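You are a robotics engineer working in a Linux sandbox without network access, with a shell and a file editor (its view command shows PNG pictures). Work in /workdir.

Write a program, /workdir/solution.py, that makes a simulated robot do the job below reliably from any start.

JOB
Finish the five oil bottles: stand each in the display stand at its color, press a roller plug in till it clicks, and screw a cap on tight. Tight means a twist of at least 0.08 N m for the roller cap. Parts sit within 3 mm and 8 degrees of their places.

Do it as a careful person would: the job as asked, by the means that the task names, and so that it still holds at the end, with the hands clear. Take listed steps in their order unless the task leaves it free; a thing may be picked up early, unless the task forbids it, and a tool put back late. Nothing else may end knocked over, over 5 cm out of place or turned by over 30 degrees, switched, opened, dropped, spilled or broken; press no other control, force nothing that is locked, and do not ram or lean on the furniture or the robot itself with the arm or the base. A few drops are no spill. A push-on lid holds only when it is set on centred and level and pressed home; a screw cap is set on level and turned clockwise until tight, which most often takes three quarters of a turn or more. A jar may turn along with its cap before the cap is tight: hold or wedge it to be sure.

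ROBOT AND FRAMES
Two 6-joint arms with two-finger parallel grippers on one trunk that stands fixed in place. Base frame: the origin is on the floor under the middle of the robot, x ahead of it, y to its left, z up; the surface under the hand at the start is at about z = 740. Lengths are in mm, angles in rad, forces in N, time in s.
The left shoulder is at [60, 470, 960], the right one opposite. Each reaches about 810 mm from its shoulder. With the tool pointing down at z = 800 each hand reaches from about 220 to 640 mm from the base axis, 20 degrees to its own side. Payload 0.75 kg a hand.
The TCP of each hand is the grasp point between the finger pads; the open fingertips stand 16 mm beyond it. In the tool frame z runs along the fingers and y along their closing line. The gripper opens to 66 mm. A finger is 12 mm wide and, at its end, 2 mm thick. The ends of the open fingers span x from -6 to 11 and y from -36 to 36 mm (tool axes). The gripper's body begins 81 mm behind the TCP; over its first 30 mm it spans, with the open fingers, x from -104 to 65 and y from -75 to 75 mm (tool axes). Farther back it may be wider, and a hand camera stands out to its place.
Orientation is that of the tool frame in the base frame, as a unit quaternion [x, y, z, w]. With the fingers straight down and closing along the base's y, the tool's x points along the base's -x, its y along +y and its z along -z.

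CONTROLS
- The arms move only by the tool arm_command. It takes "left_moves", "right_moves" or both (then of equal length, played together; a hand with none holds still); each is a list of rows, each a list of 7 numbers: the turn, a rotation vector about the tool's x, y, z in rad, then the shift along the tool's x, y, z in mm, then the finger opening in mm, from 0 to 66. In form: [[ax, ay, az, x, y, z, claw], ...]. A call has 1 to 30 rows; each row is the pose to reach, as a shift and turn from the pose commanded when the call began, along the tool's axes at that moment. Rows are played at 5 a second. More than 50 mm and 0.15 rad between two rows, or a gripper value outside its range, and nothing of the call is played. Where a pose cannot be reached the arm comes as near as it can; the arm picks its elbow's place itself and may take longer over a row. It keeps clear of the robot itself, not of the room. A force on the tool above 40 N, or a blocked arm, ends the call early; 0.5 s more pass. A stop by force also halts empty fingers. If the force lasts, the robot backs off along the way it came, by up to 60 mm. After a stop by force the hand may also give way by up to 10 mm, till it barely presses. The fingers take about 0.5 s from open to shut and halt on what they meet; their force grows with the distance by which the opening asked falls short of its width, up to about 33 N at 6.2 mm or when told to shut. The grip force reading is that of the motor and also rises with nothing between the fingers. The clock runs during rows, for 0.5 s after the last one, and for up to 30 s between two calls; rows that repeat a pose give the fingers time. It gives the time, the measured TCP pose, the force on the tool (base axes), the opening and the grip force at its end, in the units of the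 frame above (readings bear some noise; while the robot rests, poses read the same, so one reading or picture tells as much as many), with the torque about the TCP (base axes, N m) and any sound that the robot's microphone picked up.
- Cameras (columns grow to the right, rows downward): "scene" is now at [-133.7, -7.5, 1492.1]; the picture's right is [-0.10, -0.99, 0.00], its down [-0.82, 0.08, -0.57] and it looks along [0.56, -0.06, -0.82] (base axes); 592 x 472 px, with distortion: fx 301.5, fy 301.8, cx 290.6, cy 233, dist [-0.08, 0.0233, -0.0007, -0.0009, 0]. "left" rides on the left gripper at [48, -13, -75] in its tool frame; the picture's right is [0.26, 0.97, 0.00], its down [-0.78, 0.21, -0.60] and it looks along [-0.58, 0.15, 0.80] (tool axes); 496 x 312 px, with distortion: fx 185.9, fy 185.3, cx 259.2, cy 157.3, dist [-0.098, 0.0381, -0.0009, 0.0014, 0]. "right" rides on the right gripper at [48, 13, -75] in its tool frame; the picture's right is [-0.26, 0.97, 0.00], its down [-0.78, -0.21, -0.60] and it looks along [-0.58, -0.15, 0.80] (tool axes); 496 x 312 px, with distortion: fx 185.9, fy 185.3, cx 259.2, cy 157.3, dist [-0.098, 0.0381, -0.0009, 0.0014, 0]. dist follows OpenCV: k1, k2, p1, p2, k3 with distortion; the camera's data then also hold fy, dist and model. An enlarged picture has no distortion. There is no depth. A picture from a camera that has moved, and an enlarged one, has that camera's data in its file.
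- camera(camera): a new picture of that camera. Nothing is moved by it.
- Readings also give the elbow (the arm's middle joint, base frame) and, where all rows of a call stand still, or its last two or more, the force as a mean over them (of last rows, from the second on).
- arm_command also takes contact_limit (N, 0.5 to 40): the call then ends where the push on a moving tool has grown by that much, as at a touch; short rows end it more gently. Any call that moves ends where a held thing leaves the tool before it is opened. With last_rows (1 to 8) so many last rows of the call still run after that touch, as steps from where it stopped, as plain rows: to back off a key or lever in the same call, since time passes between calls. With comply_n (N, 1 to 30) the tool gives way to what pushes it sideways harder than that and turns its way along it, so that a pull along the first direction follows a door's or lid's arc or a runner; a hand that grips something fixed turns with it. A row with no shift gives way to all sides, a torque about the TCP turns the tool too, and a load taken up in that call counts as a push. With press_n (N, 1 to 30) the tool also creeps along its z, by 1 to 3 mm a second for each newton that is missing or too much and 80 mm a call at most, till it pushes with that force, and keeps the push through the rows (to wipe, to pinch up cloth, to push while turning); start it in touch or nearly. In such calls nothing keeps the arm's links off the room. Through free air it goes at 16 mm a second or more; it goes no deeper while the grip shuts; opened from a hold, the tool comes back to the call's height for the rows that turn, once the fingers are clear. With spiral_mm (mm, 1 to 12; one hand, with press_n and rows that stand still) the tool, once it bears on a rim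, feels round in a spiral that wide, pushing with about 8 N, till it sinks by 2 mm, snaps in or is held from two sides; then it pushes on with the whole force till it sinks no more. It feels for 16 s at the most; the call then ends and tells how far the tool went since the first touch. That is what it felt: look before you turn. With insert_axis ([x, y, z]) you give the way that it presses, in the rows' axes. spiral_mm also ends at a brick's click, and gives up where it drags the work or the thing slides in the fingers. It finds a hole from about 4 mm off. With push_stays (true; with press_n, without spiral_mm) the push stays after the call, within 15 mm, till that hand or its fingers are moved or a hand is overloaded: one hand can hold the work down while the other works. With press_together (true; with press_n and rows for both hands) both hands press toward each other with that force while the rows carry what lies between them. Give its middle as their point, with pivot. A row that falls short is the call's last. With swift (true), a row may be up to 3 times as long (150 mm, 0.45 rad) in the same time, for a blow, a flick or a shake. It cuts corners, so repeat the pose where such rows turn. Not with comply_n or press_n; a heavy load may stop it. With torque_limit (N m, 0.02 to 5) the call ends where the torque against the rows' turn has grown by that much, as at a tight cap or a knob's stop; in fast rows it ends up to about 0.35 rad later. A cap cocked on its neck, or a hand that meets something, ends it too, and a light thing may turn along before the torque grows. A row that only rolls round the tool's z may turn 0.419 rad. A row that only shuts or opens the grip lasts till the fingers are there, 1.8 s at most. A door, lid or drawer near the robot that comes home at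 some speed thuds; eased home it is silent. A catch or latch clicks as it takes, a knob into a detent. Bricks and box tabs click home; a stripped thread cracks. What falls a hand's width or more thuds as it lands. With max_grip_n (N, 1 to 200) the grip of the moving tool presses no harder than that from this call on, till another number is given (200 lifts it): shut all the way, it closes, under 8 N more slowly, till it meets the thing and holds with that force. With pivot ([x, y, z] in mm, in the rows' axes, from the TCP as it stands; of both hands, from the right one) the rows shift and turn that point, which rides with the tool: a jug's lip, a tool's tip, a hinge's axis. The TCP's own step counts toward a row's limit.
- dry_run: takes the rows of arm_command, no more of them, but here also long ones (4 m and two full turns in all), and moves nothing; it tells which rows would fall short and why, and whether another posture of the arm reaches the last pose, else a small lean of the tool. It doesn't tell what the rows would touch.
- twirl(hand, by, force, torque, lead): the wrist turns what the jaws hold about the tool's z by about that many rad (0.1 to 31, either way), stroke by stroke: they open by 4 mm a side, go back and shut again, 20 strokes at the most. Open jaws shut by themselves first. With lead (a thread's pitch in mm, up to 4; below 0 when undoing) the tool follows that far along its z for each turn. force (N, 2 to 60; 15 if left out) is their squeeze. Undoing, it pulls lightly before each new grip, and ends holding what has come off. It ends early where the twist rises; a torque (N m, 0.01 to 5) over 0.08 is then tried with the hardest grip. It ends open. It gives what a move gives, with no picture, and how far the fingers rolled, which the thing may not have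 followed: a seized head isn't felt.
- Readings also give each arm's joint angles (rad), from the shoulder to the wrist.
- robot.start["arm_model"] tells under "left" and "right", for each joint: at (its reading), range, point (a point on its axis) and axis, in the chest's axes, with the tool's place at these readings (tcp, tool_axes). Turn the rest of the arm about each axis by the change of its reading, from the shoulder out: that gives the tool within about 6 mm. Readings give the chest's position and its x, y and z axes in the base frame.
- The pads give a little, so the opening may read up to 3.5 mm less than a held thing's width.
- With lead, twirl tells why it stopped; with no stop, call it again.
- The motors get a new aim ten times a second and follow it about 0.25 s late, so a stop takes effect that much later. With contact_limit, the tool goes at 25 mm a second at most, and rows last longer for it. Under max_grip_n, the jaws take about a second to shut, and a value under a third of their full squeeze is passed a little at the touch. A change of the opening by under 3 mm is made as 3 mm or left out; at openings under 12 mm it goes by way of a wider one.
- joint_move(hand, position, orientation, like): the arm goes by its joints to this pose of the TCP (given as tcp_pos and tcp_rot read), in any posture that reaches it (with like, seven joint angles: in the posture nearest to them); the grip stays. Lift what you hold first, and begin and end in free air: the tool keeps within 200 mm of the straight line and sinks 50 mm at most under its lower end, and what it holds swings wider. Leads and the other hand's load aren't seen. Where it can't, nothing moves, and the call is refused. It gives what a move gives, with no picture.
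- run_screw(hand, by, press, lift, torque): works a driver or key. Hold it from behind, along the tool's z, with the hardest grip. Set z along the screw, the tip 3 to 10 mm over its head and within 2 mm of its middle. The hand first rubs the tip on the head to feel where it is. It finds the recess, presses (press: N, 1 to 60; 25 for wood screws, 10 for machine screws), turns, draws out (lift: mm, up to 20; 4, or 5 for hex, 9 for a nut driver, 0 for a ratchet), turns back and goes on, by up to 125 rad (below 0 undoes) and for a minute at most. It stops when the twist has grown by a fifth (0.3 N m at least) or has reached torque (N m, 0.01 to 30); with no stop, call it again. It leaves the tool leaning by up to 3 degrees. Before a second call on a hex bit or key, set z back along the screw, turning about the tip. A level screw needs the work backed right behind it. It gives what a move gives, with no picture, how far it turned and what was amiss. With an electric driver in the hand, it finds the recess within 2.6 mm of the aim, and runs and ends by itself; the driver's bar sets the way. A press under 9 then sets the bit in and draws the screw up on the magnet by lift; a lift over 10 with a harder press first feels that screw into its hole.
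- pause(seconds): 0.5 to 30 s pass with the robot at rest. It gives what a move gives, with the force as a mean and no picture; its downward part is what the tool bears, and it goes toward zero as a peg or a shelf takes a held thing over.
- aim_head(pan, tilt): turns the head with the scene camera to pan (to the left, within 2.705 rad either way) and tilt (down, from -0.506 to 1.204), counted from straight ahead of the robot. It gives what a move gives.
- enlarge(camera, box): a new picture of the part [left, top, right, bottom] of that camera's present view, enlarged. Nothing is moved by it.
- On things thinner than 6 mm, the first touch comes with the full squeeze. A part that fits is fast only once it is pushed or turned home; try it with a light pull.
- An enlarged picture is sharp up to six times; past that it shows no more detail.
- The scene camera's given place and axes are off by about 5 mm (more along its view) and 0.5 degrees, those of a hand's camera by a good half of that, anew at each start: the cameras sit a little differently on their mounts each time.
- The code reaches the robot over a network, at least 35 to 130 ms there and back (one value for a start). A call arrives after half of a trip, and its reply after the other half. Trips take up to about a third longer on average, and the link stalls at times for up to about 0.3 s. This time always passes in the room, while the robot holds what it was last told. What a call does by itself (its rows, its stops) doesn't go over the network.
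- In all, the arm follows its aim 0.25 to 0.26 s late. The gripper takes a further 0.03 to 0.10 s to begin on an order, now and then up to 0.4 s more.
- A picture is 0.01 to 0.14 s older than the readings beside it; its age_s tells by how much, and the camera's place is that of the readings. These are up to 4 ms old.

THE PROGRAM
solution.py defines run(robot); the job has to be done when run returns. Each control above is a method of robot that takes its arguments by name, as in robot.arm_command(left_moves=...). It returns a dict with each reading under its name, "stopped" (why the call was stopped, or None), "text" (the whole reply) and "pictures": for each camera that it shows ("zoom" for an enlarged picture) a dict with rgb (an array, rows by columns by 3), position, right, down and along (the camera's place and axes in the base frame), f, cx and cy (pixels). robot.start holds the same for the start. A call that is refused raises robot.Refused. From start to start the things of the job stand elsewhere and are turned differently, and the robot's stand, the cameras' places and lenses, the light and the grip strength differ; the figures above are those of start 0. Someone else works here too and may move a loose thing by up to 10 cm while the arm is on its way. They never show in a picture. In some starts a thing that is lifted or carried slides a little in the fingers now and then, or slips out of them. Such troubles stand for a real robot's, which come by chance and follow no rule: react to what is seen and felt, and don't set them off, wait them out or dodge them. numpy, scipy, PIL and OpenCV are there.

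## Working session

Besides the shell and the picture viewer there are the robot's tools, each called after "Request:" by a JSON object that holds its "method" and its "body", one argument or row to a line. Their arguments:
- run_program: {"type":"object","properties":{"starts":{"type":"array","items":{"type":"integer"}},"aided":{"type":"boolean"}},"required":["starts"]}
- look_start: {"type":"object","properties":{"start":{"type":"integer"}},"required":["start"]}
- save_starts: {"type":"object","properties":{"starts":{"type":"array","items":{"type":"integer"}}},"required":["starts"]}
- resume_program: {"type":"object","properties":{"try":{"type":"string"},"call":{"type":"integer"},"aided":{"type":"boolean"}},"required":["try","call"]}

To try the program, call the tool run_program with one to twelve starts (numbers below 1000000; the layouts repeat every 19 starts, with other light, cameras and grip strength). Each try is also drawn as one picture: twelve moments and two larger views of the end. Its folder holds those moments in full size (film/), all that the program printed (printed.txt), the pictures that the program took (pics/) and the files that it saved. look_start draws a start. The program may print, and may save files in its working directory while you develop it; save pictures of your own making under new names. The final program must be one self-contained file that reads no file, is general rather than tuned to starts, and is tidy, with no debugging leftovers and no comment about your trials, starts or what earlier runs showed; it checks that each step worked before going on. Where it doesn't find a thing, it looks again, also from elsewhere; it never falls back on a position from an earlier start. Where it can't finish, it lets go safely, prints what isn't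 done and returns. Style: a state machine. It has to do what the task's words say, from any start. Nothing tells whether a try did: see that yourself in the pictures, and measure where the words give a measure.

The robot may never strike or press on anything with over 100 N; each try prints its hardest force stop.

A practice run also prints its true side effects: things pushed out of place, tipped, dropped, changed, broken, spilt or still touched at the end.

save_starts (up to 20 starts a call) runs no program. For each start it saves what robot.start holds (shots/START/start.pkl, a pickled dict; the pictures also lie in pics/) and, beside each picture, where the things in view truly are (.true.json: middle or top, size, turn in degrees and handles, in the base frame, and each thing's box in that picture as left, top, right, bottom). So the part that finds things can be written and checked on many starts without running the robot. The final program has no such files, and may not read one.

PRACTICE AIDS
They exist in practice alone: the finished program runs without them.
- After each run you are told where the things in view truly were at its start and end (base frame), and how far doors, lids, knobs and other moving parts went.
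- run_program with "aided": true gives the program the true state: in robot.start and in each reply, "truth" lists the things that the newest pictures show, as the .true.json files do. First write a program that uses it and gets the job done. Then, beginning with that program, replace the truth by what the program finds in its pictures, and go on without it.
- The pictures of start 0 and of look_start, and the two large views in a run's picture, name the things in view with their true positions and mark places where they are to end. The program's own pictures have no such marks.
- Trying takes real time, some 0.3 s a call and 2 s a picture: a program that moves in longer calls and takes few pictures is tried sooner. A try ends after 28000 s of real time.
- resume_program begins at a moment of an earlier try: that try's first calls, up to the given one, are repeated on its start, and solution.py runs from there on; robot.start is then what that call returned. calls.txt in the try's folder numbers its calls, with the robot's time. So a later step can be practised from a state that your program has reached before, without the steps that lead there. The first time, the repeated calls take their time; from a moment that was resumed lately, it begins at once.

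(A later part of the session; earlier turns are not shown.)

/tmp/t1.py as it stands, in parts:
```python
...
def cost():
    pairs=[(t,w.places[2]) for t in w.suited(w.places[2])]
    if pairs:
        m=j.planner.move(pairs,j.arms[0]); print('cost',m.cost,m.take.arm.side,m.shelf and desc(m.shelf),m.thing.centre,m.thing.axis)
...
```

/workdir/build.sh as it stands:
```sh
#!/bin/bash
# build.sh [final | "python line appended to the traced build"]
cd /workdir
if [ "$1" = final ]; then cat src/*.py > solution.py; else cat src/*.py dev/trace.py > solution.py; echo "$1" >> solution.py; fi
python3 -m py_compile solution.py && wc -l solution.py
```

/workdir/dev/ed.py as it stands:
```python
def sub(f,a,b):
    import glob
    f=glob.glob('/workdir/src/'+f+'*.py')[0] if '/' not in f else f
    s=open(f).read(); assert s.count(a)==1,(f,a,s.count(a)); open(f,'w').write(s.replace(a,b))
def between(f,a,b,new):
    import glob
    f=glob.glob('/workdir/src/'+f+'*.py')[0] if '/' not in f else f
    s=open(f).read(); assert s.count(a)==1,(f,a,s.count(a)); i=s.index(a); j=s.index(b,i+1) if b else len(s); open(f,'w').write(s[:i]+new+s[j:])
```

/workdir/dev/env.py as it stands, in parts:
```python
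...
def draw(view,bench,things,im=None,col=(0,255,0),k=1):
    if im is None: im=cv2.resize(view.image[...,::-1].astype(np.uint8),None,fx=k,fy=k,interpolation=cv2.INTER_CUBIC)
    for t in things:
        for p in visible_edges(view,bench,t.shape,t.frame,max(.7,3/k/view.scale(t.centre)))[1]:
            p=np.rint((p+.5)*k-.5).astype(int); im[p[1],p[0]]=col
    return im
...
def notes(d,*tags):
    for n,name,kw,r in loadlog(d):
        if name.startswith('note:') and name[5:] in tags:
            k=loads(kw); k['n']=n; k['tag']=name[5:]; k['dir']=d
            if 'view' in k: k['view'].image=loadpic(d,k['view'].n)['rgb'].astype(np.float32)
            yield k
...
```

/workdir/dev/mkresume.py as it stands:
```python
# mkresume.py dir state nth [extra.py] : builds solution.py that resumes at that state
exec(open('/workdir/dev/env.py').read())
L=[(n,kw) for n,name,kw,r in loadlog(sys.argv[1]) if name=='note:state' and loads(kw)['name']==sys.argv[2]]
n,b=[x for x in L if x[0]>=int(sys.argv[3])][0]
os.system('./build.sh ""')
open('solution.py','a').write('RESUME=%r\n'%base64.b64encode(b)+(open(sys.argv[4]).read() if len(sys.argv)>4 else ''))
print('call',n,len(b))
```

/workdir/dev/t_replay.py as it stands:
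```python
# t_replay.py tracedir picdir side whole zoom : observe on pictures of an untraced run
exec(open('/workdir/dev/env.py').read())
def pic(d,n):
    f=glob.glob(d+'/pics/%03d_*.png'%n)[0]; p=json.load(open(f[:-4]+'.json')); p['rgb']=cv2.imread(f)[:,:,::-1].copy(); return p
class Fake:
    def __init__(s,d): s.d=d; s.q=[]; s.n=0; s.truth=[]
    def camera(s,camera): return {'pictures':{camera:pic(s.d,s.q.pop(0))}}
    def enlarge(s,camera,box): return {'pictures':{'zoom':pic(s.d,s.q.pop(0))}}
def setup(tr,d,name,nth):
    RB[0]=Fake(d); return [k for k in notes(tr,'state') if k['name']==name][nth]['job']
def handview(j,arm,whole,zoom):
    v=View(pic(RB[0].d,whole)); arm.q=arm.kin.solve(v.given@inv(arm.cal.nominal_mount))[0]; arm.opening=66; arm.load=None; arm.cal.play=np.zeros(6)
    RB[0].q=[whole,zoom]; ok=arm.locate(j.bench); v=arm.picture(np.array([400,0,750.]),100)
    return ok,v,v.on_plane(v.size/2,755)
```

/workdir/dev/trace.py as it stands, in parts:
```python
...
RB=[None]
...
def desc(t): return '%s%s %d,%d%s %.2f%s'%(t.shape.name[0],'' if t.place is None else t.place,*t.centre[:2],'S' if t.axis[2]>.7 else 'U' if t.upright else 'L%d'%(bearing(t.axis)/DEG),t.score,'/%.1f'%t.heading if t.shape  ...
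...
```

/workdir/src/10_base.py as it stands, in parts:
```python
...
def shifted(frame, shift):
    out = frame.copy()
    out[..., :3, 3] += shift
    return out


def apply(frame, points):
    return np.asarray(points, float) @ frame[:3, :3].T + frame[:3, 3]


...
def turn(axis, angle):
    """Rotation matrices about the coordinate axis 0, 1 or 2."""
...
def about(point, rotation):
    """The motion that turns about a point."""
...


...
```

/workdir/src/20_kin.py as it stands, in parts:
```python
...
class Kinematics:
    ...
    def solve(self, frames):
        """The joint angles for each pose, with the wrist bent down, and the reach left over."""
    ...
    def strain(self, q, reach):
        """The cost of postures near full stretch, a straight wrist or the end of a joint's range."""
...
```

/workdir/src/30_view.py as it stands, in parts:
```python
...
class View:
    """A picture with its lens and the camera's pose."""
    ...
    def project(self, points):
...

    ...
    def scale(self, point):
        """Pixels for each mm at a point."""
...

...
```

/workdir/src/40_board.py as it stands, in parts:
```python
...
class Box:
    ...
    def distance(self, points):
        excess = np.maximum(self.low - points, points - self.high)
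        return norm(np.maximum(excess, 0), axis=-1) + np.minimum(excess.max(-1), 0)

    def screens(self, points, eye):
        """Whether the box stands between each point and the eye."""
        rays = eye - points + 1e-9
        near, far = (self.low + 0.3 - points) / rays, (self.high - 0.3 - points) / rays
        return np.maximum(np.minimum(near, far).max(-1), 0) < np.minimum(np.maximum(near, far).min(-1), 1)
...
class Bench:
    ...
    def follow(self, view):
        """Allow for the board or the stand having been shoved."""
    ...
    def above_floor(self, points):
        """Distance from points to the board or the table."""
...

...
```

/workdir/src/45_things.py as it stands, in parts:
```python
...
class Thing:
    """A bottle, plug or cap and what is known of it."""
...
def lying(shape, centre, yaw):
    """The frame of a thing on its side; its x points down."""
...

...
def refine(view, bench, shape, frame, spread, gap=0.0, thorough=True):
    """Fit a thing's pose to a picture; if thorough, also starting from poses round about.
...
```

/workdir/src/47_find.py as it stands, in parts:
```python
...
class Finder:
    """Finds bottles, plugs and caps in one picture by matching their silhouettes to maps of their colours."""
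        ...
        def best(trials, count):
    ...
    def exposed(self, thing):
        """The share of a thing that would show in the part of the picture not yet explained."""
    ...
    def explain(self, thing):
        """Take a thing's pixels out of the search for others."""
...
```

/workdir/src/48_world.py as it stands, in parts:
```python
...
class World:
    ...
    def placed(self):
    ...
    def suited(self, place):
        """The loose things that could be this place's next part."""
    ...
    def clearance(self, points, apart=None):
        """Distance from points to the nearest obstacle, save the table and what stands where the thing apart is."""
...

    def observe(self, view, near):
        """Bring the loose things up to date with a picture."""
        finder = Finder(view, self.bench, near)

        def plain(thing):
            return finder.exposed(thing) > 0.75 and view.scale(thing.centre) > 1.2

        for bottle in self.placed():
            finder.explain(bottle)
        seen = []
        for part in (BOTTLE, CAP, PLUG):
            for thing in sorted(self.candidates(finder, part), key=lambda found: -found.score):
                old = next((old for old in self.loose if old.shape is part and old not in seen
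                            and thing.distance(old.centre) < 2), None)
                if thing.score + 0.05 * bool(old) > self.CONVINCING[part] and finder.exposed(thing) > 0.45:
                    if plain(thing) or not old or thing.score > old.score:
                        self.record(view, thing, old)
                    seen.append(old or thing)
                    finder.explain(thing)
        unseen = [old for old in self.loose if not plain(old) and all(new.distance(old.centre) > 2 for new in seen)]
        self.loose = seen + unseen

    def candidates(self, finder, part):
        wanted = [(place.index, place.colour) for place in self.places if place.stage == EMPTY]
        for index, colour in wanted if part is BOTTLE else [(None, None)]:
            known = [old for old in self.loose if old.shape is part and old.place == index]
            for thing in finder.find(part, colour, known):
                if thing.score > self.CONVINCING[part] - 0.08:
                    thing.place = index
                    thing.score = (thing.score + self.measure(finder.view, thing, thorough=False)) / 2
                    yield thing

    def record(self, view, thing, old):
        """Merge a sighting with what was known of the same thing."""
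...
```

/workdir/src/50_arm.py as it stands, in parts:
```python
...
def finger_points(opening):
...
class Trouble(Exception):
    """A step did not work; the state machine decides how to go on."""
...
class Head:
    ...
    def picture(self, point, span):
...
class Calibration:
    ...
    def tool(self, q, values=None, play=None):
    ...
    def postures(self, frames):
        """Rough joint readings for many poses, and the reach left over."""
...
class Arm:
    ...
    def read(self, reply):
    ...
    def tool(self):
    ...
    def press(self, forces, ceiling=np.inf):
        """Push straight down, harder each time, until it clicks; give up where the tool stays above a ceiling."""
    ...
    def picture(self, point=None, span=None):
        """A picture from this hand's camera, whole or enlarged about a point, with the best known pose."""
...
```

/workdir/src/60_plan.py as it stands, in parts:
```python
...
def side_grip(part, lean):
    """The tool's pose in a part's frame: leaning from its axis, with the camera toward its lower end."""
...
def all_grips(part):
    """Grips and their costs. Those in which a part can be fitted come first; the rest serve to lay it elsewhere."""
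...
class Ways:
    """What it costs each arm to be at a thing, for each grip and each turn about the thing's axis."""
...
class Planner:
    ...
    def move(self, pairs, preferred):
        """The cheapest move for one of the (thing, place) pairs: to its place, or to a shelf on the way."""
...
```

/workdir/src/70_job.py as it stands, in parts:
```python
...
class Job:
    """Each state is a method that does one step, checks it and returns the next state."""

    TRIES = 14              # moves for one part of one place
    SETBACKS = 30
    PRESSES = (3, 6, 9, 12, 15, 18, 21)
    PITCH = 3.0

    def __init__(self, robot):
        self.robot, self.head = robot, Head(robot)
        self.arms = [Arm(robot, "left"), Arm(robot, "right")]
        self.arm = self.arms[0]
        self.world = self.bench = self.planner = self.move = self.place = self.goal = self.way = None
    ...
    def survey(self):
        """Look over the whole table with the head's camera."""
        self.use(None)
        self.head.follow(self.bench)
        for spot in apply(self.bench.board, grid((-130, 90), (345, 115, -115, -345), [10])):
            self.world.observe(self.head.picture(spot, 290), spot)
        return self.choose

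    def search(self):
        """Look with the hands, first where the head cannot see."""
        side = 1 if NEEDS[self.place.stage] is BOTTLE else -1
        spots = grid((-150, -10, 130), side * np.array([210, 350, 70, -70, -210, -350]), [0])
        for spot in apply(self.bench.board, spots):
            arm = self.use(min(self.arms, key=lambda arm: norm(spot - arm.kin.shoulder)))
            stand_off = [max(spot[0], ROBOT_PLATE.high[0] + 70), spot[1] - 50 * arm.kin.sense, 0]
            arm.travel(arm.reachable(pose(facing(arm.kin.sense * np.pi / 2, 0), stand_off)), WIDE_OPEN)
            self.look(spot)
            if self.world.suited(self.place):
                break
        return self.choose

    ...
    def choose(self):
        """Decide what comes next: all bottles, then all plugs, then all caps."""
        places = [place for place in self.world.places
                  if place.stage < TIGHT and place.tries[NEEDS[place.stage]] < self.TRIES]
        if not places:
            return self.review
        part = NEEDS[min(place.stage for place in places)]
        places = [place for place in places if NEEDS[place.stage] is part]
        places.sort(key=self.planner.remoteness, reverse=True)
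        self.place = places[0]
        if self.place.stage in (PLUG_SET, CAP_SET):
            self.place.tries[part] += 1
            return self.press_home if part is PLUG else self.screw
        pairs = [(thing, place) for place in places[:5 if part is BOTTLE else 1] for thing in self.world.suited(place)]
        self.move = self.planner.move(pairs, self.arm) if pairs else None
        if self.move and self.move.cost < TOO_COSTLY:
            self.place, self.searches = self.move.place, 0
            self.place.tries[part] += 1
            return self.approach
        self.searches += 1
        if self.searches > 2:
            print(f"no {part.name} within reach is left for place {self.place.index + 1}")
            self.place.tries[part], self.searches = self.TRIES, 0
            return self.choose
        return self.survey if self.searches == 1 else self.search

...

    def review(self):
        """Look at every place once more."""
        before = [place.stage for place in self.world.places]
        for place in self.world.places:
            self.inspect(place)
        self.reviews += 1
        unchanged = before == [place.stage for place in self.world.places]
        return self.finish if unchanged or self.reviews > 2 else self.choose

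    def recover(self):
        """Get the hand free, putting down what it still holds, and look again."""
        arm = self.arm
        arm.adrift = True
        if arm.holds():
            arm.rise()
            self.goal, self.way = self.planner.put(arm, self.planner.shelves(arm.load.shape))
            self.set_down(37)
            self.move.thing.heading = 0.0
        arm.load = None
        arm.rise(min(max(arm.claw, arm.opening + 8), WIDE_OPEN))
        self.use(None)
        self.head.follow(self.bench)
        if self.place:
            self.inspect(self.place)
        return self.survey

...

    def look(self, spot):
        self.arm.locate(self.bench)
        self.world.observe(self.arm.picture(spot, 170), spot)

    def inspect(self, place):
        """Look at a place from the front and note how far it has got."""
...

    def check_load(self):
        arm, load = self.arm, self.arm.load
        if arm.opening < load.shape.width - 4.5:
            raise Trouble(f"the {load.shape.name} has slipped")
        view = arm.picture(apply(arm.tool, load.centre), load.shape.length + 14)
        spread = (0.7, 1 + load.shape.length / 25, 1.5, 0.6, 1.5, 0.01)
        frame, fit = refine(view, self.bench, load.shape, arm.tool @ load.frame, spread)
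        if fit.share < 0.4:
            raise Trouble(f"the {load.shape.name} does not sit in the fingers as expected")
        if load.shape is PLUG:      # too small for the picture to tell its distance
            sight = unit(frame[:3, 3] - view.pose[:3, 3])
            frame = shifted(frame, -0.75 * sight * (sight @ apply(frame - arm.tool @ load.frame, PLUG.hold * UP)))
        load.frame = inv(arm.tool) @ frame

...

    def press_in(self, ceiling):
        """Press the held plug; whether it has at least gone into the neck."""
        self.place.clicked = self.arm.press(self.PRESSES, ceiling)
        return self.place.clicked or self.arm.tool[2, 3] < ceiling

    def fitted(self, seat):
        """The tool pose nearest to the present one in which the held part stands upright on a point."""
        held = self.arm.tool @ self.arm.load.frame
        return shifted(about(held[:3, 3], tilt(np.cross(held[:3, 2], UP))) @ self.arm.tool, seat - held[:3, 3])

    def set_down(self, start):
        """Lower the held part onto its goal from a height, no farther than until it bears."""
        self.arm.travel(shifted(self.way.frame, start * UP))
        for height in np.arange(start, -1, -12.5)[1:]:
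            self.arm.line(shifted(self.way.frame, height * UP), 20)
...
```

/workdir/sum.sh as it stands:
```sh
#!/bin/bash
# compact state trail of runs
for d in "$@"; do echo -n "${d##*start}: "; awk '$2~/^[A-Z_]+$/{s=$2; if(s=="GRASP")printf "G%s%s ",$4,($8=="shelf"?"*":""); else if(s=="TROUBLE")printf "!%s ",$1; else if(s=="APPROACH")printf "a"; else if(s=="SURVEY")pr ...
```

View /workdir/pics/show.png

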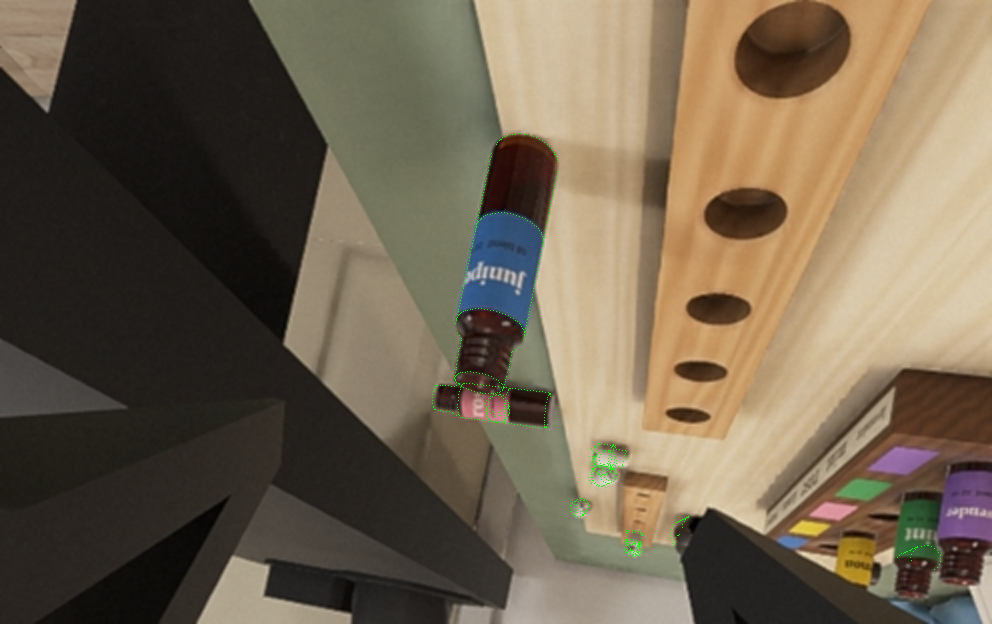

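```bash
cd /workdir && cat > /tmp/e3.py <<'EOF'
exec(open('/workdir/dev/ed.py').read())
between('48','    def observe(self','    def candidates','''    def observe(self, view, near):
        """Bring the loose things up to date with a picture."""
        finder = Finder(view, self.bench, near)

        def shows(thing, share=0.75, scale=1.2):
            return finder.exposed(thing) > share and view.scale(thing.centre) > scale

        for bottle in self.placed():
            finder.explain(bottle)
        seen = []
        for part in (BOTTLE, CAP, PLUG):
            for thing in sorted(self.candidates(finder, part), key=lambda found: -found.score):
                old = next((old for old in self.loose if old.shape is part and old not in seen
                            and thing.distance(old.centre) < 2), None)
                if thing.score + 0.05 * bool(old) > self.CONVINCING[part] and shows(thing, 0.45, 1.0):
                    if shows(thing) or not old or thing.score > old.score:
                        self.record(view, thing, old)
                    seen.append(old or thing)
                    finder.explain(thing)
        self.loose = seen + [old for old in self.loose if not shows(old) and not any(map(old.overlaps, seen))]

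    def forget_faint(self):
        self.loose = [thing for thing in self.loose if thing.score > self.CONVINCING[thing.shape] + 0.1]

''')
sub('45','''        return norm(np.maximum(excess, 0), axis=-1) + np.minimum(excess.max(-1), 0)
''','''        return norm(np.maximum(excess, 0), axis=-1) + np.minimum(excess.max(-1), 0)

    def overlaps(self, other):
        """Whether two things are too close for both to be there."""
        return other.distance(self.centre) < 2 or other.distance(apply(self.frame, self.shape.skin)).min() < -3
''')
sub('70','''        self.head.follow(self.bench)
        for spot in''','''        self.head.follow(self.bench)
        self.world.forget_faint()
        for spot in''')
sub('70','''            if self.world.suited(self.place):
                break''','''            if self.plan([self.place]):
                break''')
between('70','        pairs = [(thing, place) for place in places[:5','            self.place, self.searches','''        if self.plan(places if part is BOTTLE else places[:1]):
''')
sub('70','''    def look(self, spot):''','''    def plan(self, places):
        """Find the best move for one of these places; whether there is a feasible one."""
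        pairs = [(thing, place) for place in places for thing in self.world.suited(place)]
        self.move = self.planner.move(pairs, self.arm) if pairs else None
        return bool(pairs) and self.move.cost < TOO_COSTLY

    def look(self, spot):''')
between('70','    def review(self)','    def recover','''    def review(self):
        """Look at every place once more; one that is not finished gets a second round."""
        for place in self.world.places:
            self.inspect(place)
            place.tries = dict.fromkeys(PARTS, 0)
        self.reviews += 1
        finished = all(place.stage == TIGHT for place in self.world.places)
        return self.finish if finished or self.reviews == self.ROUNDS else self.survey

''')
sub('70','''    TRIES = 14              # moves for one part of one place
''','''    ROUNDS = 3
    TRIES = 10              # moves for one part of one place in a round
''')
sub('70','gets a second round','gets another round')
between('70','    def check_load(self)','        if fit.share < 0.4:','''    def check_load(self, swings=(0,)):
        """Measure the held part's pose, starting from some angles by which it may have swung between the pads."""
        arm, load = self.arm, self.arm.load
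        if arm.opening < load.shape.width - 4.5:
            raise Trouble(f"the {load.shape.name} has slipped")
        view = arm.picture(apply(arm.tool, load.centre), load.shape.length + 14)
        spread = (0.7, 1 + load.shape.length / 25 + len(swings) // 3, 1.5, 0.6, 1.5, 0.01)
        guesses = [arm.tool @ about(load.at(load.shape.hold + 4), turn(1, swing)) @ load.frame for swing in swings]
        fits = [refine(view, self.bench, load.shape, guess, spread) for guess in guesses]
        frame, fit = max(fits, key=lambda pair: pair[1].share)
''')
between('70','    def press_in(self','    def fitted','''    def press_in(self, ceiling):
        """Press the held plug; whether it has clicked, or at least stands in the neck so that it can be let go."""
        arm = self.arm
        self.place.clicked = arm.press(self.PRESSES, ceiling)
        if self.place.clicked:
            return True
        if arm.tool[2, 3] > ceiling:
            return False
        self.check_load(np.arange(-40, 41, 10) * DEG)
        if (arm.tool @ arm.load.frame)[2, 2] < np.cos(12 * DEG):
            raise Trouble("the plug has tipped between the fingers")
        return True

''')
EOF
python3 /tmp/e3.py; ./build.sh final; cat > solution.py <<'EOF'
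def run(robot):
    r=robot.enlarge(camera='right',box=[190,72,330,160])
    for t in r['truth']:
        if 'plug' in t['name'] or 'mint' in t['name']: print(t['name'],t['centre'],t['tilt'])
EOF
cat runs/038_start200/pics/414_zoom.json; cat runs/041_start200/pics/428_zoom.json
```

```text
1880 solution.py
{"position": [426.4, -21.6, 907.7], "right": [-0.6176, 0.7724, 0.1482], "down": [0.3728, 0.1216, 0.9199], "along": [0.6925, 0.6234, -0.3631], "f": 820.1, "cx": 249.2, "cy": 299.2, "age_s": 0.04}{"position": [425.8, -22.2, 891.6], "right": [-0.6175, 0.7723, 0.1489], "down": [0.3713, 0.1193, 0.9208], "along": [0.6934, 0.6238, -0.3604], "f": 561.7, "cx": 245.9, "cy": 147.0, "age_s": 0.019}
```

Request:
{"method": "resume_program", "body": {
  "try": "038_start200",
  "call": 377,
  "aided": true
}}

```text
start 200: the program ran to its end; ended at 978 s after 1 calls; force stops 0; side effects: roller plug4 is still touched; picture: runs/042_start200/film.png
truly, at the start (base frame, mm): lavender blend bottle middle [367.0, 121.0, 787.0], turned 0.0 degrees; mint blend bottle middle [317.0, 354.0, 750.0], turned 176.0 degrees; rose blend bottle middle [258.0, 19.0, 750.0], turned 91.0 degrees; lemon blend bottle middle [327.0, 253.0, 783.0], turned -9.0 degrees; juniper blend bottle middle [303.0, 215.0, 783.0], turned 100.0 degrees; roller plug middle [328.0, -30.0, 756.0], turned -87.0 degrees; roller cap middle [397.0, -195.0, 759.0], turned -14.0 degrees; roller plug middle [324.0, -76.0, 756.0], turned 146.0 degrees; roller cap middle [402.0, -248.0, 759.0], turned -9.0 degrees; roller plug middle [301.0, -190.0, 756.0], turned 158.0 degrees; roller cap middle [415.0, -304.0, 759.0], turned 95.0 degrees; roller plug middle [352.0, -235.0, 765.0],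 turned 0.0 degrees; roller cap middle [574.0, -179.0, 759.0], turned -179.0 degrees; roller plug middle [352.0, -280.0, 765.0], turned 0.0 degrees; roller cap middle [552.0, -255.0, 759.0], turned -92.0 degrees; bottling board middle [437.0, -10.0, 752.0], turned -90.0 degrees
truly, at the end (base frame, mm): lavender blend bottle middle [489.0, 85.0, 791.0], turned -80.0 degrees; mint blend bottle middle [488.0, 36.0, 792.0], turned 95.0 degrees; rose blend bottle middle [258.0, 19.0, 750.0], turned 91.0 degrees; lemon blend bottle middle [489.0, -56.0, 791.0], turned -114.0 degrees; juniper blend bottle middle [489.0, -103.0, 791.0], turned 1.0 degrees; roller plug middle [328.0, -30.0, 756.0], turned -87.0 degrees; roller cap middle [397.0, -195.0, 759.0], turned -14.0 degrees; roller plug middle [324.0, -76.0, 756.0], turned 147.0 degrees; roller cap middle [402.0, -248.0, 759.0], turned -9.0 degrees; roller plug middle [301.0, -190.0, 756.0], turned 158.0 degrees; roller cap middle [415.0, -304.0, 759.0], turned 95.0 degrees; roller plug middle [352.0, -235.0, 765.0], turned 0.0 degrees; roller cap middle [574.0, -179.0, 759.0], turned -179.0 degrees; roller plug middle [488.0, 37.0, 834.0], turned 105.0 degrees; roller cap middle [552.0, -255.0, 759.0], turned -92.0 degrees; display stand middle [481.0, -9.0, 763.0], turned -90.0 degrees
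mint blend bottle [488.0, 36.0, 792.0] 5
roller plug [328.0, -30.0, 756.0] 93
roller plug [324.0, -76.0, 756.0] 93
roller plug [301.0, -190.0, 756.0] 93
roller plug [352.0, -235.0, 765.0] 0
roller plug [488.0, 37.0, 834.0] 29
```

```bash
cd /workdir; ./build.sh final; ls runs/042_start200/pics | grep png; cat > /tmp/t4.py <<'EOF'
exec(open('/workdir/dev/t_replay.py').read())
j=setup('runs/039_start200','runs/038_start200','approach',6)
arm=j.arm=j.arms[1]
v=View(pic(RB[0].d,414)); arm.q=arm.kin.solve(v.given@inv(arm.cal.nominal_mount))[0]; arm.opening=13; arm.cal.play=np.zeros(6)
arm.load=Thing(PLUG,inv(side_grip(PLUG,32*DEG)))
r0=refine; last=[]
def refine(v,*a,**k):
    F,fit=r0(v,*a,**k); print('  share %.2f tilt %.0f'%(fit.share,np.arccos(F[2,2])/DEG),fit.values[:2]/DEG,fit.values[2:5]); last[:]=[v]; return F,fit
ims=[]
def go(d,n,sw):
    RB[0].d=d; RB[0].q=[n]; t=time.time(); j.check_load(sw); F=arm.tool@arm.load.frame; print('tilt',np.arccos(F[2,2])/DEG,time.time()-t); ims.append(draw(last[0],j.bench,[Thing(PLUG,F)]))
go('runs/038_start200',414,(0,)); F=arm.load.frame
go('runs/038_start200',414,np.arange(-40,41,10)*DEG); arm.load.frame=F
n=int(os.path.basename(glob.glob('runs/042_start200/pics/*zoom.png')[0])[:3])
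go('runs/042_start200',n,np.arange(-40,41,10)*DEG)
cv2.imwrite('pics/show.png',np.hstack(ims))
EOF
python3 /tmp/t4.py
```

```text
1880 solution.py
429_zoom.png
  share 0.78 tilt 1 [-0.1  0.4] [-1.2 -0.2 -0.4]
tilt 1.066928609950287 0.17330050468444824
  share 0.40 tilt 48 [ 0.1 -9.4] [-1.5 -0.5  0.1]
  share 0.42 tilt 22 [0.0 6.9] [ 0.1 -0.1  0.3]
  share 0.36 tilt 9 [0.1 9.5] [0.5 0.1 1.2]
  share 0.83 tilt 0 [-0.1  9.2] [-1.1  0.1  0.8]
  share 0.78 tilt 1 [-0.0  0.2] [-0.3  0.0  0.2]
  share 0.72 tilt 2 [ 0.1 -9.2] [0.3 0.0 0.1]
  share 0.37 tilt 16 [ 0.0 -5.2] [ 0.8  0.2 -0.9]
  share 0.36 tilt 25 [ 0.1 -5.8] [0.6 0.3 0.0]
  share 0.28 tilt 40 [ 0.1 -0.9] [-0.3  0.2 -0.1]
tilt 0.22327424832089204 1.3360519409179688
  share 0.32 tilt 43 [-0.0 -4.1] [1.3 0.2 0.2]
  share 0.29 tilt 29 [ 0.0 -0.1] [2.3 0.1 1.0]
  share 0.25 tilt 19 [0.1 0.2] [2.3 0.3 1.2]
  share 0.22 tilt 3 [-0.2  5.6] [-0.3 -0.2 -0.0]
  share 0.29 tilt 4 [0.1 2.8] [ 0.6 -0.2  1.6]
  share 0.55 tilt 23 [-0.0 12.2] [-0.6  0.1  1.8]
  share 0.80 tilt 29 [0.2 8.3] [-1.0  0.1  1.1]
  share 0.82 tilt 30 [ 0.3 -1.0] [-0.6  0.1  0.9]
  share 0.81 tilt 31 [ 0.2 -9.9] [-0.4  0.1  0.7]
tilt 30.125920403559537 1.3582561016082764
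```

View /workdir/pics/show.png

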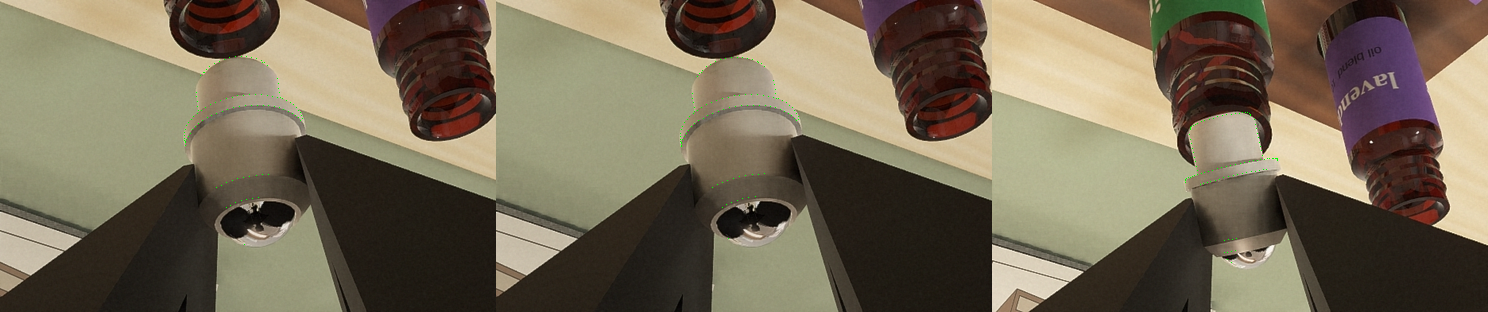

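```bash
cd /workdir && cat > /tmp/e4.py <<'EOF'
exec(open('/workdir/dev/ed.py').read())
sub('70','''        if arm.tool[2, 3] > ceiling:
            return False
''','')
sub('70','''between the fingers")
        return True''','''between the fingers")
        return arm.tool[2, 3] < ceiling''')
EOF
python3 /tmp/e4.py; cat > dev/x_fresh.py <<'EOF'
_run0=Job.run
def _run1(j):
    r=j.robot.pause(seconds=0.5)
    for a in j.arms: a.read(r); a.adrift=True; a.parked=False; a.commanded=a.reading; a.claw=float(min(a.opening,66))
    j.arm=j.arms[1]; j.prepare=j.review; j.reviews=-1; _run0(j)
Job.run=_run1
STOP=lambda j,name: name=='approach' and j.move.thing.shape is CAP
EOF
python3 dev/mkresume.py runs/039_start200 survey 1 dev/x_fresh.py
```

```text
2003 solution.py
call 38 33822
```

Request:
{"method": "resume_program", "body": {
  "try": "038_start200",
  "call": 411,
  "aided": true
}}

```text
start 200: the program ran to its end; ended at 1849 s after 336 calls; force stops 0; side effects: none; picture: runs/043_start200/film.png
truly, at the start (base frame, mm): lavender blend bottle middle [367.0, 121.0, 787.0], turned 0.0 degrees; mint blend bottle middle [317.0, 354.0, 750.0], turned 176.0 degrees; rose blend bottle middle [258.0, 19.0, 750.0], turned 91.0 degrees; lemon blend bottle middle [327.0, 253.0, 783.0], turned -9.0 degrees; juniper blend bottle middle [303.0, 215.0, 783.0], turned 100.0 degrees; roller plug middle [328.0, -30.0, 756.0], turned -87.0 degrees; roller cap middle [397.0, -195.0, 759.0], turned -14.0 degrees; roller plug middle [324.0, -76.0, 756.0], turned 146.0 degrees; roller cap middle [402.0, -248.0, 759.0], turned -9.0 degrees; roller plug middle [301.0, -190.0, 756.0], turned 158.0 degrees; roller cap middle [415.0, -304.0, 759.0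], turned 95.0 degrees; roller plug middle [352.0, -235.0, 765.0], turned 0.0 degrees; roller cap middle [574.0, -179.0, 759.0], turned -179.0 degrees; roller plug middle [352.0, -280.0, 765.0], turned 0.0 degrees; roller cap middle [552.0, -255.0, 759.0], turned -92.0 degrees; bottling board middle [437.0, -10.0, 752.0], turned -90.0 degrees
truly, at the end (base frame, mm): lavender blend bottle middle [488.0, 84.0, 791.0], turned -80.0 degrees; mint blend bottle middle [488.0, 36.0, 791.0], turned 96.0 degrees; rose blend bottle middle [487.0, -11.0, 791.0], turned -116.0 degrees; lemon blend bottle middle [487.0, -57.0, 791.0], turned -114.0 degrees; juniper blend bottle middle [487.0, -104.0, 791.0], turned 1.0 degrees; roller plug middle [487.0, 36.0, 830.0], turned 101.0 degrees; roller cap middle [397.0, -195.0, 759.0], turned -14.0 degrees; roller plug middle [488.0, 83.0, 830.0], turned 111.0 degrees; roller cap middle [402.0, -248.0, 759.0], turned -9.0 degrees; roller plug middle [487.0, -11.0, 830.0], turned 89.0 degrees; roller cap middle [415.0, -304.0, 759.0], turned 95.0 degrees; roller plug middle [532.0, -36.0, 756.0], turned 50.0 degrees; roller cap middle [574.0, -179.0, 759.0], turned -179.0 degrees; roller plug middle [487.0, -57.0, 830.0], turned 6.0 degrees; roller cap middle [552.0, -255.0, 759.0], turned -92.0 degrees; display stand middle [479.0, -10.0, 763.0], turned -90.0 degrees
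carry: the bottle has slipped
no plug within reach is left for place 1
```

```bash
cd /workdir; ./sum.sh runs/043_start200; grep -v -E " line | follow " runs/043_start200/out.txt | sed 's/  */ /g' | cut -c1-170 | head -120
```

```text
200: R SV aGb2* aGb2 !55 SV aGb2 aGp aGp* aGp aGp* aGp aGp SV SEARCH a 336 END [1, 3, 3, 3, 3] t1848 cpu 272
 1 REVIEW t1036 
 7 examine 0 stage 1 gap 0.0 bottle [ -0.3 0.5 791.0] t0 stand [481.0 -9.0 763.0] t0
 10 examine 1 stage 1 gap 0.0 bottle [ -0.5 0.8 791.0] t0 stand [481.0 -9.0 763.0] t0
 13 examine 2 stage 0 gap 0.0 stand [481.0 -9.0 763.0] t0
 16 examine 3 stage 1 gap 0.0 bottle [ 0.1 0.6 791.0] t0 stand [481.0 -9.0 763.0] t0
 19 examine 4 stage 1 gap 0.0 bottle [ -0.1 0.8 791.0] t0 stand [481.0 -9.0 763.0] t0
 19 SURVEY t1054 
 23 obs
 24 obs +b2 258,19L179 0.67; +p 328,-30L-176 0.66;
 25 obs =b2 258,19L179 0.69; +c 416,-303L5 0.80/0.5; +c 398,-194L77 0.76/0.0; +c 403,-247L82 0.75/0.0; +p 325,-75L56 0.68; +p 302,-189L68 0.68; =p 328,-30L-177 0.63;
 26 obs =c 416,-303L5 0.81/0.9; =c 398,-194L76 0.79/0.0; =c 403,-247L81 0.75/0.0; =p 302,-189L69 0.67;
 27 obs
 28 obs +p 535,-38L-41 0.57; +p 547,102L49 0.56;
 29 obs +c 553,-254L178 0.89/0.7; =c 398,-194L76 0.80/0.0; =c 403,-247L82 0.78/0.0; +c 574,-178L90 0.77/0.0; =p 533,-35L143 0.63;
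 30 obs =c 553,-254L178 0.92/1.2; =c 575,-178L91 0.82/0.0; =c 416,-303L5 0.82/1.3; =c 398,-194L76 0.78/0.0; =c 403,-247L82 0.76/0.0;
 30 APPROACH t1063 b2 258,19L179 0.69 -> shelf b 479,-248L-90 0.00 right cost 1.1 lean 90 skew 0 open 34
 34 obs =b2 259,20L-179 0.77;
 34 GRASP t1107 b2 259,20L-179 0.77 -> shelf b 479,-248L-90 0.00 right cost 1.1 lean 90 skew 0 open 34
 37 fit grasp share 0.75/192 [0.5 0.1] [ 0.5 1.2 -0.0] err [-0.7 -0.2 -1.0] tilt 90/90
 41 CARRY t1125 opening 18.5
 41 SHELVE t1125 
 45 APPROACH t1141 b2 479,-248L-90 0.77 -> 2 right cost 0.1 lean 46 skew 0 open 34
 48 obs =b2 479,-250L-89 0.79; =c 405,-247L-99 0.93/0.4; =c 400,-195L-104 0.86/0.5; =c 418,-304L5 0.82/1.0; =c 554,-256L177 0.82/0.9;
 48 GRASP t1146 b2 479,-250L-89 0.79 -> 2 right cost 0.1 lean 46 skew -0 open 34
 51 fit grasp share 0.83/227 [-0.2 -0.2] [ 0.8 -0.3 -1.1] err [-0.3 -1.6 -0.7] tilt 90/89
 55 CARRY t1164 opening 13.5
 55 TROUBLE the bottle has slipped
 55 RECOVER t1164 
 70 examine 2 stage 0 gap 0.0 stand [481.0 -9.0 763.0] t0
 70 SURVEY t1212 
 73 obs
 74 obs =b2 398,-4L-179 0.70; =p 328,-30L-176 0.66;
 75 obs =b2 399,-5L-179 0.72; =c 416,-303L5 0.80/1.3; =c 398,-194L-102 0.77/0.4; =c 403,-247L-97 0.76/0.4; =p 302,-189L68 0.70; =p 325,-75L56 0.70; =p 328,-30L-177 0.63;
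 76 obs =c 416,-303L5 0.81/1.6; =c 398,-194L-103 0.79/0.3; =c 403,-247L-98 0.75/0.3; =p 302,-189L69 0.68;
 77 obs
 78 obs =b2 399,-5L-179 0.68; +p 547,102L49 0.56; +p 535,-38L-45 0.54;
 79 obs =b2 398,-5L-179 0.72; =c 553,-254L178 0.90/1.4; =c 398,-194L-102 0.81/0.3; =c 574,-178L90 0.80/0.0; =c 403,-247L-97 0.78/0.2; -p 535,-38L-45 0.54;
 80 obs =c 553,-254L178 0.92/1.8; =c 416,-303L5 0.81/1.8; =c 575,-178L91 0.81/0.0; =c 398,-194L-103 0.79/0.2; =c 403,-247L-97 0.77/0.2;
 80 APPROACH t1219 b2 398,-5L-179 0.72 -> 2 right cost 0.1 lean 46 skew -0 open 34
 84 obs =b2 399,-4L-179 0.71; =p 329,-29L-177 0.75;
 84 GRASP t1263 b2 399,-4L-179 0.71 -> 2 right cost 0.1 lean 46 skew -0 open 34
 87 fit grasp share 0.78/214 [ 0.4 -0.6] [ 1.2 0.4 -0.6] err [-0.7 -0.4 -0.4] tilt 90/89
 91 CARRY t1280 opening 18.5
 92 fit check_load share 0.66/106 [ 0.4 -0.4] [-0.0 -0.1 -0.4] err [-1.0 -0.2 -0.1] tilt 90/88
 94 INSERT t1288 
 95 fit check_load share 0.73/116 [-0.0 0.3] [-0.2 -0.1 -0.0] err [-0.4 -0.0 -0.5] tilt 2/0
 100 fit check_load share 0.77/123 [-0.0 -0.0] [-0.1 -0.0 -0.0] err [-0.3 0.3 -1.2] tilt 1/0
 106 fit check_load share 0.72/115 [-0.2 0.1] [-0.1 -0.2 -0.0] err [-0.5 0.3 -0.4] tilt 1/0
 113 CHECK t1311 
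 116 examine 2 stage 1 gap 0.0 bottle [ -0.2 0.3 791.0] t0 stand [479.0 -10.0 763.0] t0
 116 APPROACH t1315 p 302,-189L69 0.68 -> 2 right cost 0.2 lean 56 skew 0 open 29
 119 obs =c 404,-245L-99 0.89/0.6; =c 399,-193L-105 0.85/0.2; =p 303,-188L67 0.73;
 119 GRASP t1321 p 303,-188L67 0.73 -> 2 right cost 0.2 lean 56 skew -0 open 29
 122 fit grasp share 0.75/160 [0.3 1.3] [-0.6 -0.0 -0.2] err [-0.4 0.5 0.6] tilt 93/93
 126 CARRY t1338 opening 13.0
 127 fit check_load share 0.88/91 [0.2 0.5] [-0.9 -0.1 1.6] err [-0.9 0.5 2.0] tilt 93/93
 128 INSERT t1344 
 129 fit check_load share 0.88/91 [0.1 0.2] [-0.8 0.1 0.2] err [-2.4 0.2 -0.5] tilt 0/0
 131 fit seat share 0.69/108 [-0.1 -0.5] [-1.2 -0.2 -0.2] err [-1.3 -0.3 0.3] tilt 0/0
 140 ! heard: snap
 141 press True sank [-0.4 -0.4 -7.6] steps 7
 142 CHECK t1361 
 145 examine 2 stage 3 gap -0.1 bottle [ -0.1 -0.6 791.0] t0 plug [ -1.1 -0.6 830.0] t3 stand [479.0 -10.0 763.0] t0
 145 APPROACH t1366 p 329,-29L-177 0.75 -> shelf p 479,-248L-59 0.00 right cost 1.1 lean 90 skew 0 open 29
 148 obs =p 326,-74L56 0.74; =p 329,-29L-177 0.68;
 148 GRASP t1378 p 329,-29L-177 0.68 -> shelf p 479,-248L-59 0.00 right cost 1.1 lean 90 skew -0 open 29
 151 fit grasp share 0.75/171 [0.3 1.2] [-0.8 0.3 -0.5] err [-0.7 -0.7 0.7] tilt 93/93
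 156 CARRY t1399 opening 13.0
 156 SHELVE t1399 
 160 APPROACH t1415 p 479,-248L-59 0.68 -> 3 right cost 0.1 lean 51 skew 0 open 29
 163 obs =c 418,-303L5 0.90/1.9; =c 576,-178L91 0.87/0.6; =c 555,-254L177 0.81/1.4; =c 400,-194L-104 0.80/0.5; =c 405,-247L-100 0.78/0.5; =p 480,-249L-60 0.70;
 163 GRASP t1420 p 480,-249L-60 0.70 -> 3 right cost 0.2 lean 51 skew 0 open 29
 166 fit grasp share 0.88/188 [ 0.2 -0.0] [ 0.0 0.2 -0.2] err [ 0.0 -1.0 0.2] tilt 93/93
 171 CARRY t1438 opening 12.5
 172 fit check_load share 0.85/96 [0.0 0.3] [-0.4 -0.1 0.1] err [ 1.1 -1.9 0.8] tilt 93/94
 173 INSERT t1444 
 174 fit check_load share 0.89/102 [0.0 0.2] [-0.3 0.0 0.1] err [-1.4 0.0 -0.6] tilt 1/0
 176 fit seat share 0.68/108 [ 0.1 -0.5] [-0.6 -0.0 -0.0] err [-1.5 -0.0 0.5] tilt 0/1
 184 ! heard: snap
 185 press True sank [ 0.1 0.3 -6.6] steps 6
 186 CHECK t1460 
 189 examine 3 stage 3 gap -0.1 bottle [ -0.5 -0.5 791.0] t0 plug [ -0.5 -0.5 830.0] t2 stand [479.0 -10.0 763.0] t0
 189 APPROACH t1464 p 547,102L49 0.56 -> shelf p 459,251L59 0.00 left cost 2.0 lean 90 skew -0 open 29
 195 obs =p 549,103L49 0.67;
 195 GRASP t1485 p 549,103L49 0.67 -> shelf p 459,251L59 0.00 left cost 1.9 lean 90 skew -0 open 29
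 198 fit grasp share 0.79/172 [0.2 0.8] [-0.5 0.1 0.2] err [0.0 0.6 0.6] tilt 93/94
 203 CARRY t1506 opening 12.8
 203 SHELVE t1506 
 206 APPROACH t1518 p 459,251L59 0.67 -> 1 left cost 0.1 lean 51 skew -0 open 29
 210 obs =p 457,252L58 0.71;
 210 GRASP t1526 p 457,252L58 0.71 -> 1 left cost 0.2 lean 51 skew -0 open 29
 213 fit grasp share 0.83/179 [ 0.3 -0.1] [-0.5 -0.0 -0.0] err [0.3 0.5 0.8] tilt 93/93
 217 CARRY t1542 opening 13.0
 218 fit check_load share 0.81/85 [-0.4 0.2] [-0.8 0.1 0.2] err [ 0.7 -0.0 1.7] tilt 93/94
 219 INSERT t1548 
 220 fit check_load share 0.83/87 [0.0 0.3] [-0.0 0.0 -0.0] err [-0.9 0.8 0.4] tilt 0/0
 222 fit seat share 0.73/116 [-0.0 -0.5] [-0.8 1.1 0.1] err [-1.0 0.3 0.6] tilt 0/0
 230 ! heard: snap
 231 press True sank [-0.9 0.4 -7.1] steps 5
 232 CHECK t1563 
 235 examine 1 stage 3 gap -0.1 bottle [ -0.0 0.5 791.0] t0 plug [ -0.0 0.5 830.0] t0 stand [479.0 -10.0 763.0] t0
 235 APPROACH t1567 p 326,-74L56 0.74 -> 4 left cost 2.0 lean 61 skew 0 open 21
 238 obs =p 326,-74L56 0.76;
 238 GRASP t1575 p 326,-74L56 0.76 -> 4 left cost 2.0 lean 61 skew 0 open 21
 241 fit grasp share 0.81/171 [-0.2 0.6] [-0.4 0.1 -0.1] err [-0.7 0.2 0.7] tilt 93/93
 246 CARRY t1595 opening 13.0
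 247 fit check_load share 0.78/73 [0.1 0.4] [-1.1 0.2 -0.1] err [0.1 0.0 0.7] tilt 93/94
 248 INSERT t1601 
 249 fit check_load share 0.74/70 [ 0.0 -0.0] [-0.0 -0.0 0.1] err [-0.1 0.2 -0.1] tilt 1/0
 251 fit seat share 0.76/116 [ 0.2 -0.4] [-0.9 0.3 -0.4] err [-1.3 -0.2 0.1] tilt 0/0
 260 ! heard: snap
 261 press True sank [-0.8 0.3 -7.9] steps 7
 262 CHECK t1617 
 265 examine 4 stage 3 gap -0.0 bottle [ -0.0 1.0 791.0] t0 plug [ -0.0 0.0 830.0] t0 stand [479.0 -10.0 763.0] t0
 265 SURVEY t1623 
 268 obs
 269 obs
 270 obs =c 416,-303L5 0.80/2.1; =c 398,-194L-102 0.79/0.4; =c 403,-247L-98 0.76/0.4;
 271 obs =c 416,-303L5 0.81/2.2; =c 398,-194L-103 0.79/0.3; =c 403,-247L-98 0.74/0.3;
 272 obs
```

```bash
cd /workdir && grep -v -E " line | follow " runs/043_start200/out.txt | sed 's/  */ /g' | sed -n '121,160p' | sed -E 's/[=+]c [^;]*;//g' | cut -c1-170 | grep -v "obs *$"; cat > /tmp/t5.py <<'EOF'
exec(open('/workdir/dev/t_replay.py').read())
j=setup('runs/043_start200','runs/043_start200','approach',-1)
w=j.world; print([desc(t) for t in w.loose if t.shape is PLUG])
t=[t for t in w.loose if t.shape is PLUG][0]; grips,risks=all_grips(PLUG)
W=Ways(w,j.arms,t,grips); print(W.cost.min(2).round(1)); print(apply(inv(j.bench.stand),t.centre))
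m=j.planner.move([(t,w.places[0])],j.arm); print(m.cost)
ims=[]
for k in notes('runs/043_start200','observe'):
    v=k['view']
    if k['n']>277 and v.shows(v.project(t.centre),20) and v.scale(t.centre)>1.3: ims.append(draw(v,w.bench,[t]))
cv2.imwrite('pics/show.png',np.hstack(ims[:3]))
EOF
python3 /tmp/t5.py
```

```text
 275 SEARCH t1633 
 324 obs =p 534,-34L141 0.60;
 330 obs =p 535,-34L142 0.64;
 336 APPROACH t1848 c 404,-247L-99 0.95/1.4 -> 2 right cost 0.3 lean 51 skew 0 open 35
 336 END [1, 3, 3, 3, 3] t1848 cpu 272
['p 535,-34L142 0.64']
[[  inf   inf  17.0 507.6 296.4 199.8 169.2 138.5 100.9  68.1   inf   inf   inf   inf   inf 188.9  67.8   inf   inf   inf   inf   inf   inf   inf   inf   inf   inf   inf   inf   inf   inf   inf   inf   inf   inf   inf
    inf   inf   inf   inf   inf   inf   inf]
 [  inf   inf   inf   inf   inf   inf 218.5 203.3 163.3 201.0 123.7  87.8  51.1   inf   inf 226.6 170.8 132.1 103.3  54.4  47.3  48.4  70.3  51.8  48.1 105.9  84.8  67.9  97.7 115.2  21.0  37.0  52.4  63.5  43.1  53.5
   83.6  75.1  96.5 105.2  20.3  20.1  20.0]]
[ 99.0 -24.1   7.0]
22.330968612298843
```

View /workdir/pics/show.png

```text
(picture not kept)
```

```bash
cd /workdir && cat > /tmp/t6.py <<'EOF'
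exec(open('/workdir/dev/t_replay.py').read())
j=setup('runs/043_start200','runs/043_start200','approach',-1)
w=j.world
t=[t for t in w.loose if t.shape is PLUG][0]; grips,risks=all_grips(PLUG)
W=Ways(w,j.arms,t,grips)
for a,g in ((0,2),(1,30),(1,42),(1,12),(1,20)):
    y=W.best(a,g); F=y.frame; arm=y.arm; q,r=arm.cal.postures(F); fp=apply(F,finger_points(y.opening)); c=w.clearance(fp,t)
    print(a,g,'cost %.1f'%y.cost,'z',F[:3,2],'y',F[:3,1],'strain',arm.kin.strain(q,r).round(1),arm.kin.strain(*arm.cal.postures(shifted(F,113*UP))).round(1),'hand',w.clearance(apply(F,HAND),t).min().round(1),w.bench.above_floor(apply(F,HAND)).min().round(1),'fing',c.min().round(1),fp.reshape(-1,3)[c.argmin()],w.bench.above_floor(fp).min().round(1))
# map of best cost behind the stand
for x in (92,100,110,125):
    row=[]
    for y in (-80,-30,30,80):
        cs=[]
        for yaw in (0,60,120,180,240,300):
            t.frame=lying(PLUG,apply(w.bench.stand,[x,y,7]),yaw*DEG); cs.append(min(99,(Ways(w,j.arms,t,grips).cost.min(2)+risks).min()))
        row.append(' '.join('%2.0f'%c for c in cs))
    print(x,' | '.join(row))
EOF
python3 /tmp/t6.py
```

```text
0 2 cost 17.0 z [ 0.7 -0.6 -0.3] y [-0.6 -0.8  0.0] strain 17.0 10.9 hand -11.6 -54.1 fing -11.9 [501.4  -9.3 763.4] 0.2
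1 30 cost 21.0 z [ 0.5  0.7 -0.5] y [-0.8  0.6 -0.1] strain 21.0 9.8 hand -12.5 -4.1 fing -10.3 [497.8 -54.3 765.0] -2.0
1 42 cost 20.0 z [ 0.5  0.7 -0.5] y [ 0.8 -0.6  0.1] strain 20.0 9.8 hand -2.6 -27.8 fing -12.9 [483.4 -65.3 762.4] 2.3
1 12 cost 51.1 z [ 0.0  0.4 -0.9] y [-0.5 -0.8 -0.3] strain 0.6 0.9 hand -1.1 63.9 fing -6.6 [510.4 -45.6 766.4] -1.8
1 20 cost 47.3 z [ 0.3  0.2 -0.9] y [-0.2 -0.9 -0.3] strain 0.0 0.2 hand -0.5 66.0 fing -5.0 [484.1 -55.5 815.9] -1.6
92  1 18 18  3 19 10 |  5 49 18 13 16 16 | 57 44 15 99 19 48 |  5 12 19 14 16 37
100  1  4  8  1  7  1 |  3 13 16  3 15  4 |  8  6 22 30 18 15 |  2  2 15  2 10  8
110  1  1  1  1  1  1 |  6  7  9  6  3  4 | 10  6  7  8 16 11 |  2  2  2  2  2  3
125  1  1  1  1  0  1 |  8  5  9  2  2  4 | 11 11  4  5  8  6 |  1  2  2  1  3  4
```

```bash
cd /workdir && ./build.sh "STOP=lambda j,name: RB[0].n>1800"
```

```text
2003 solution.py
```

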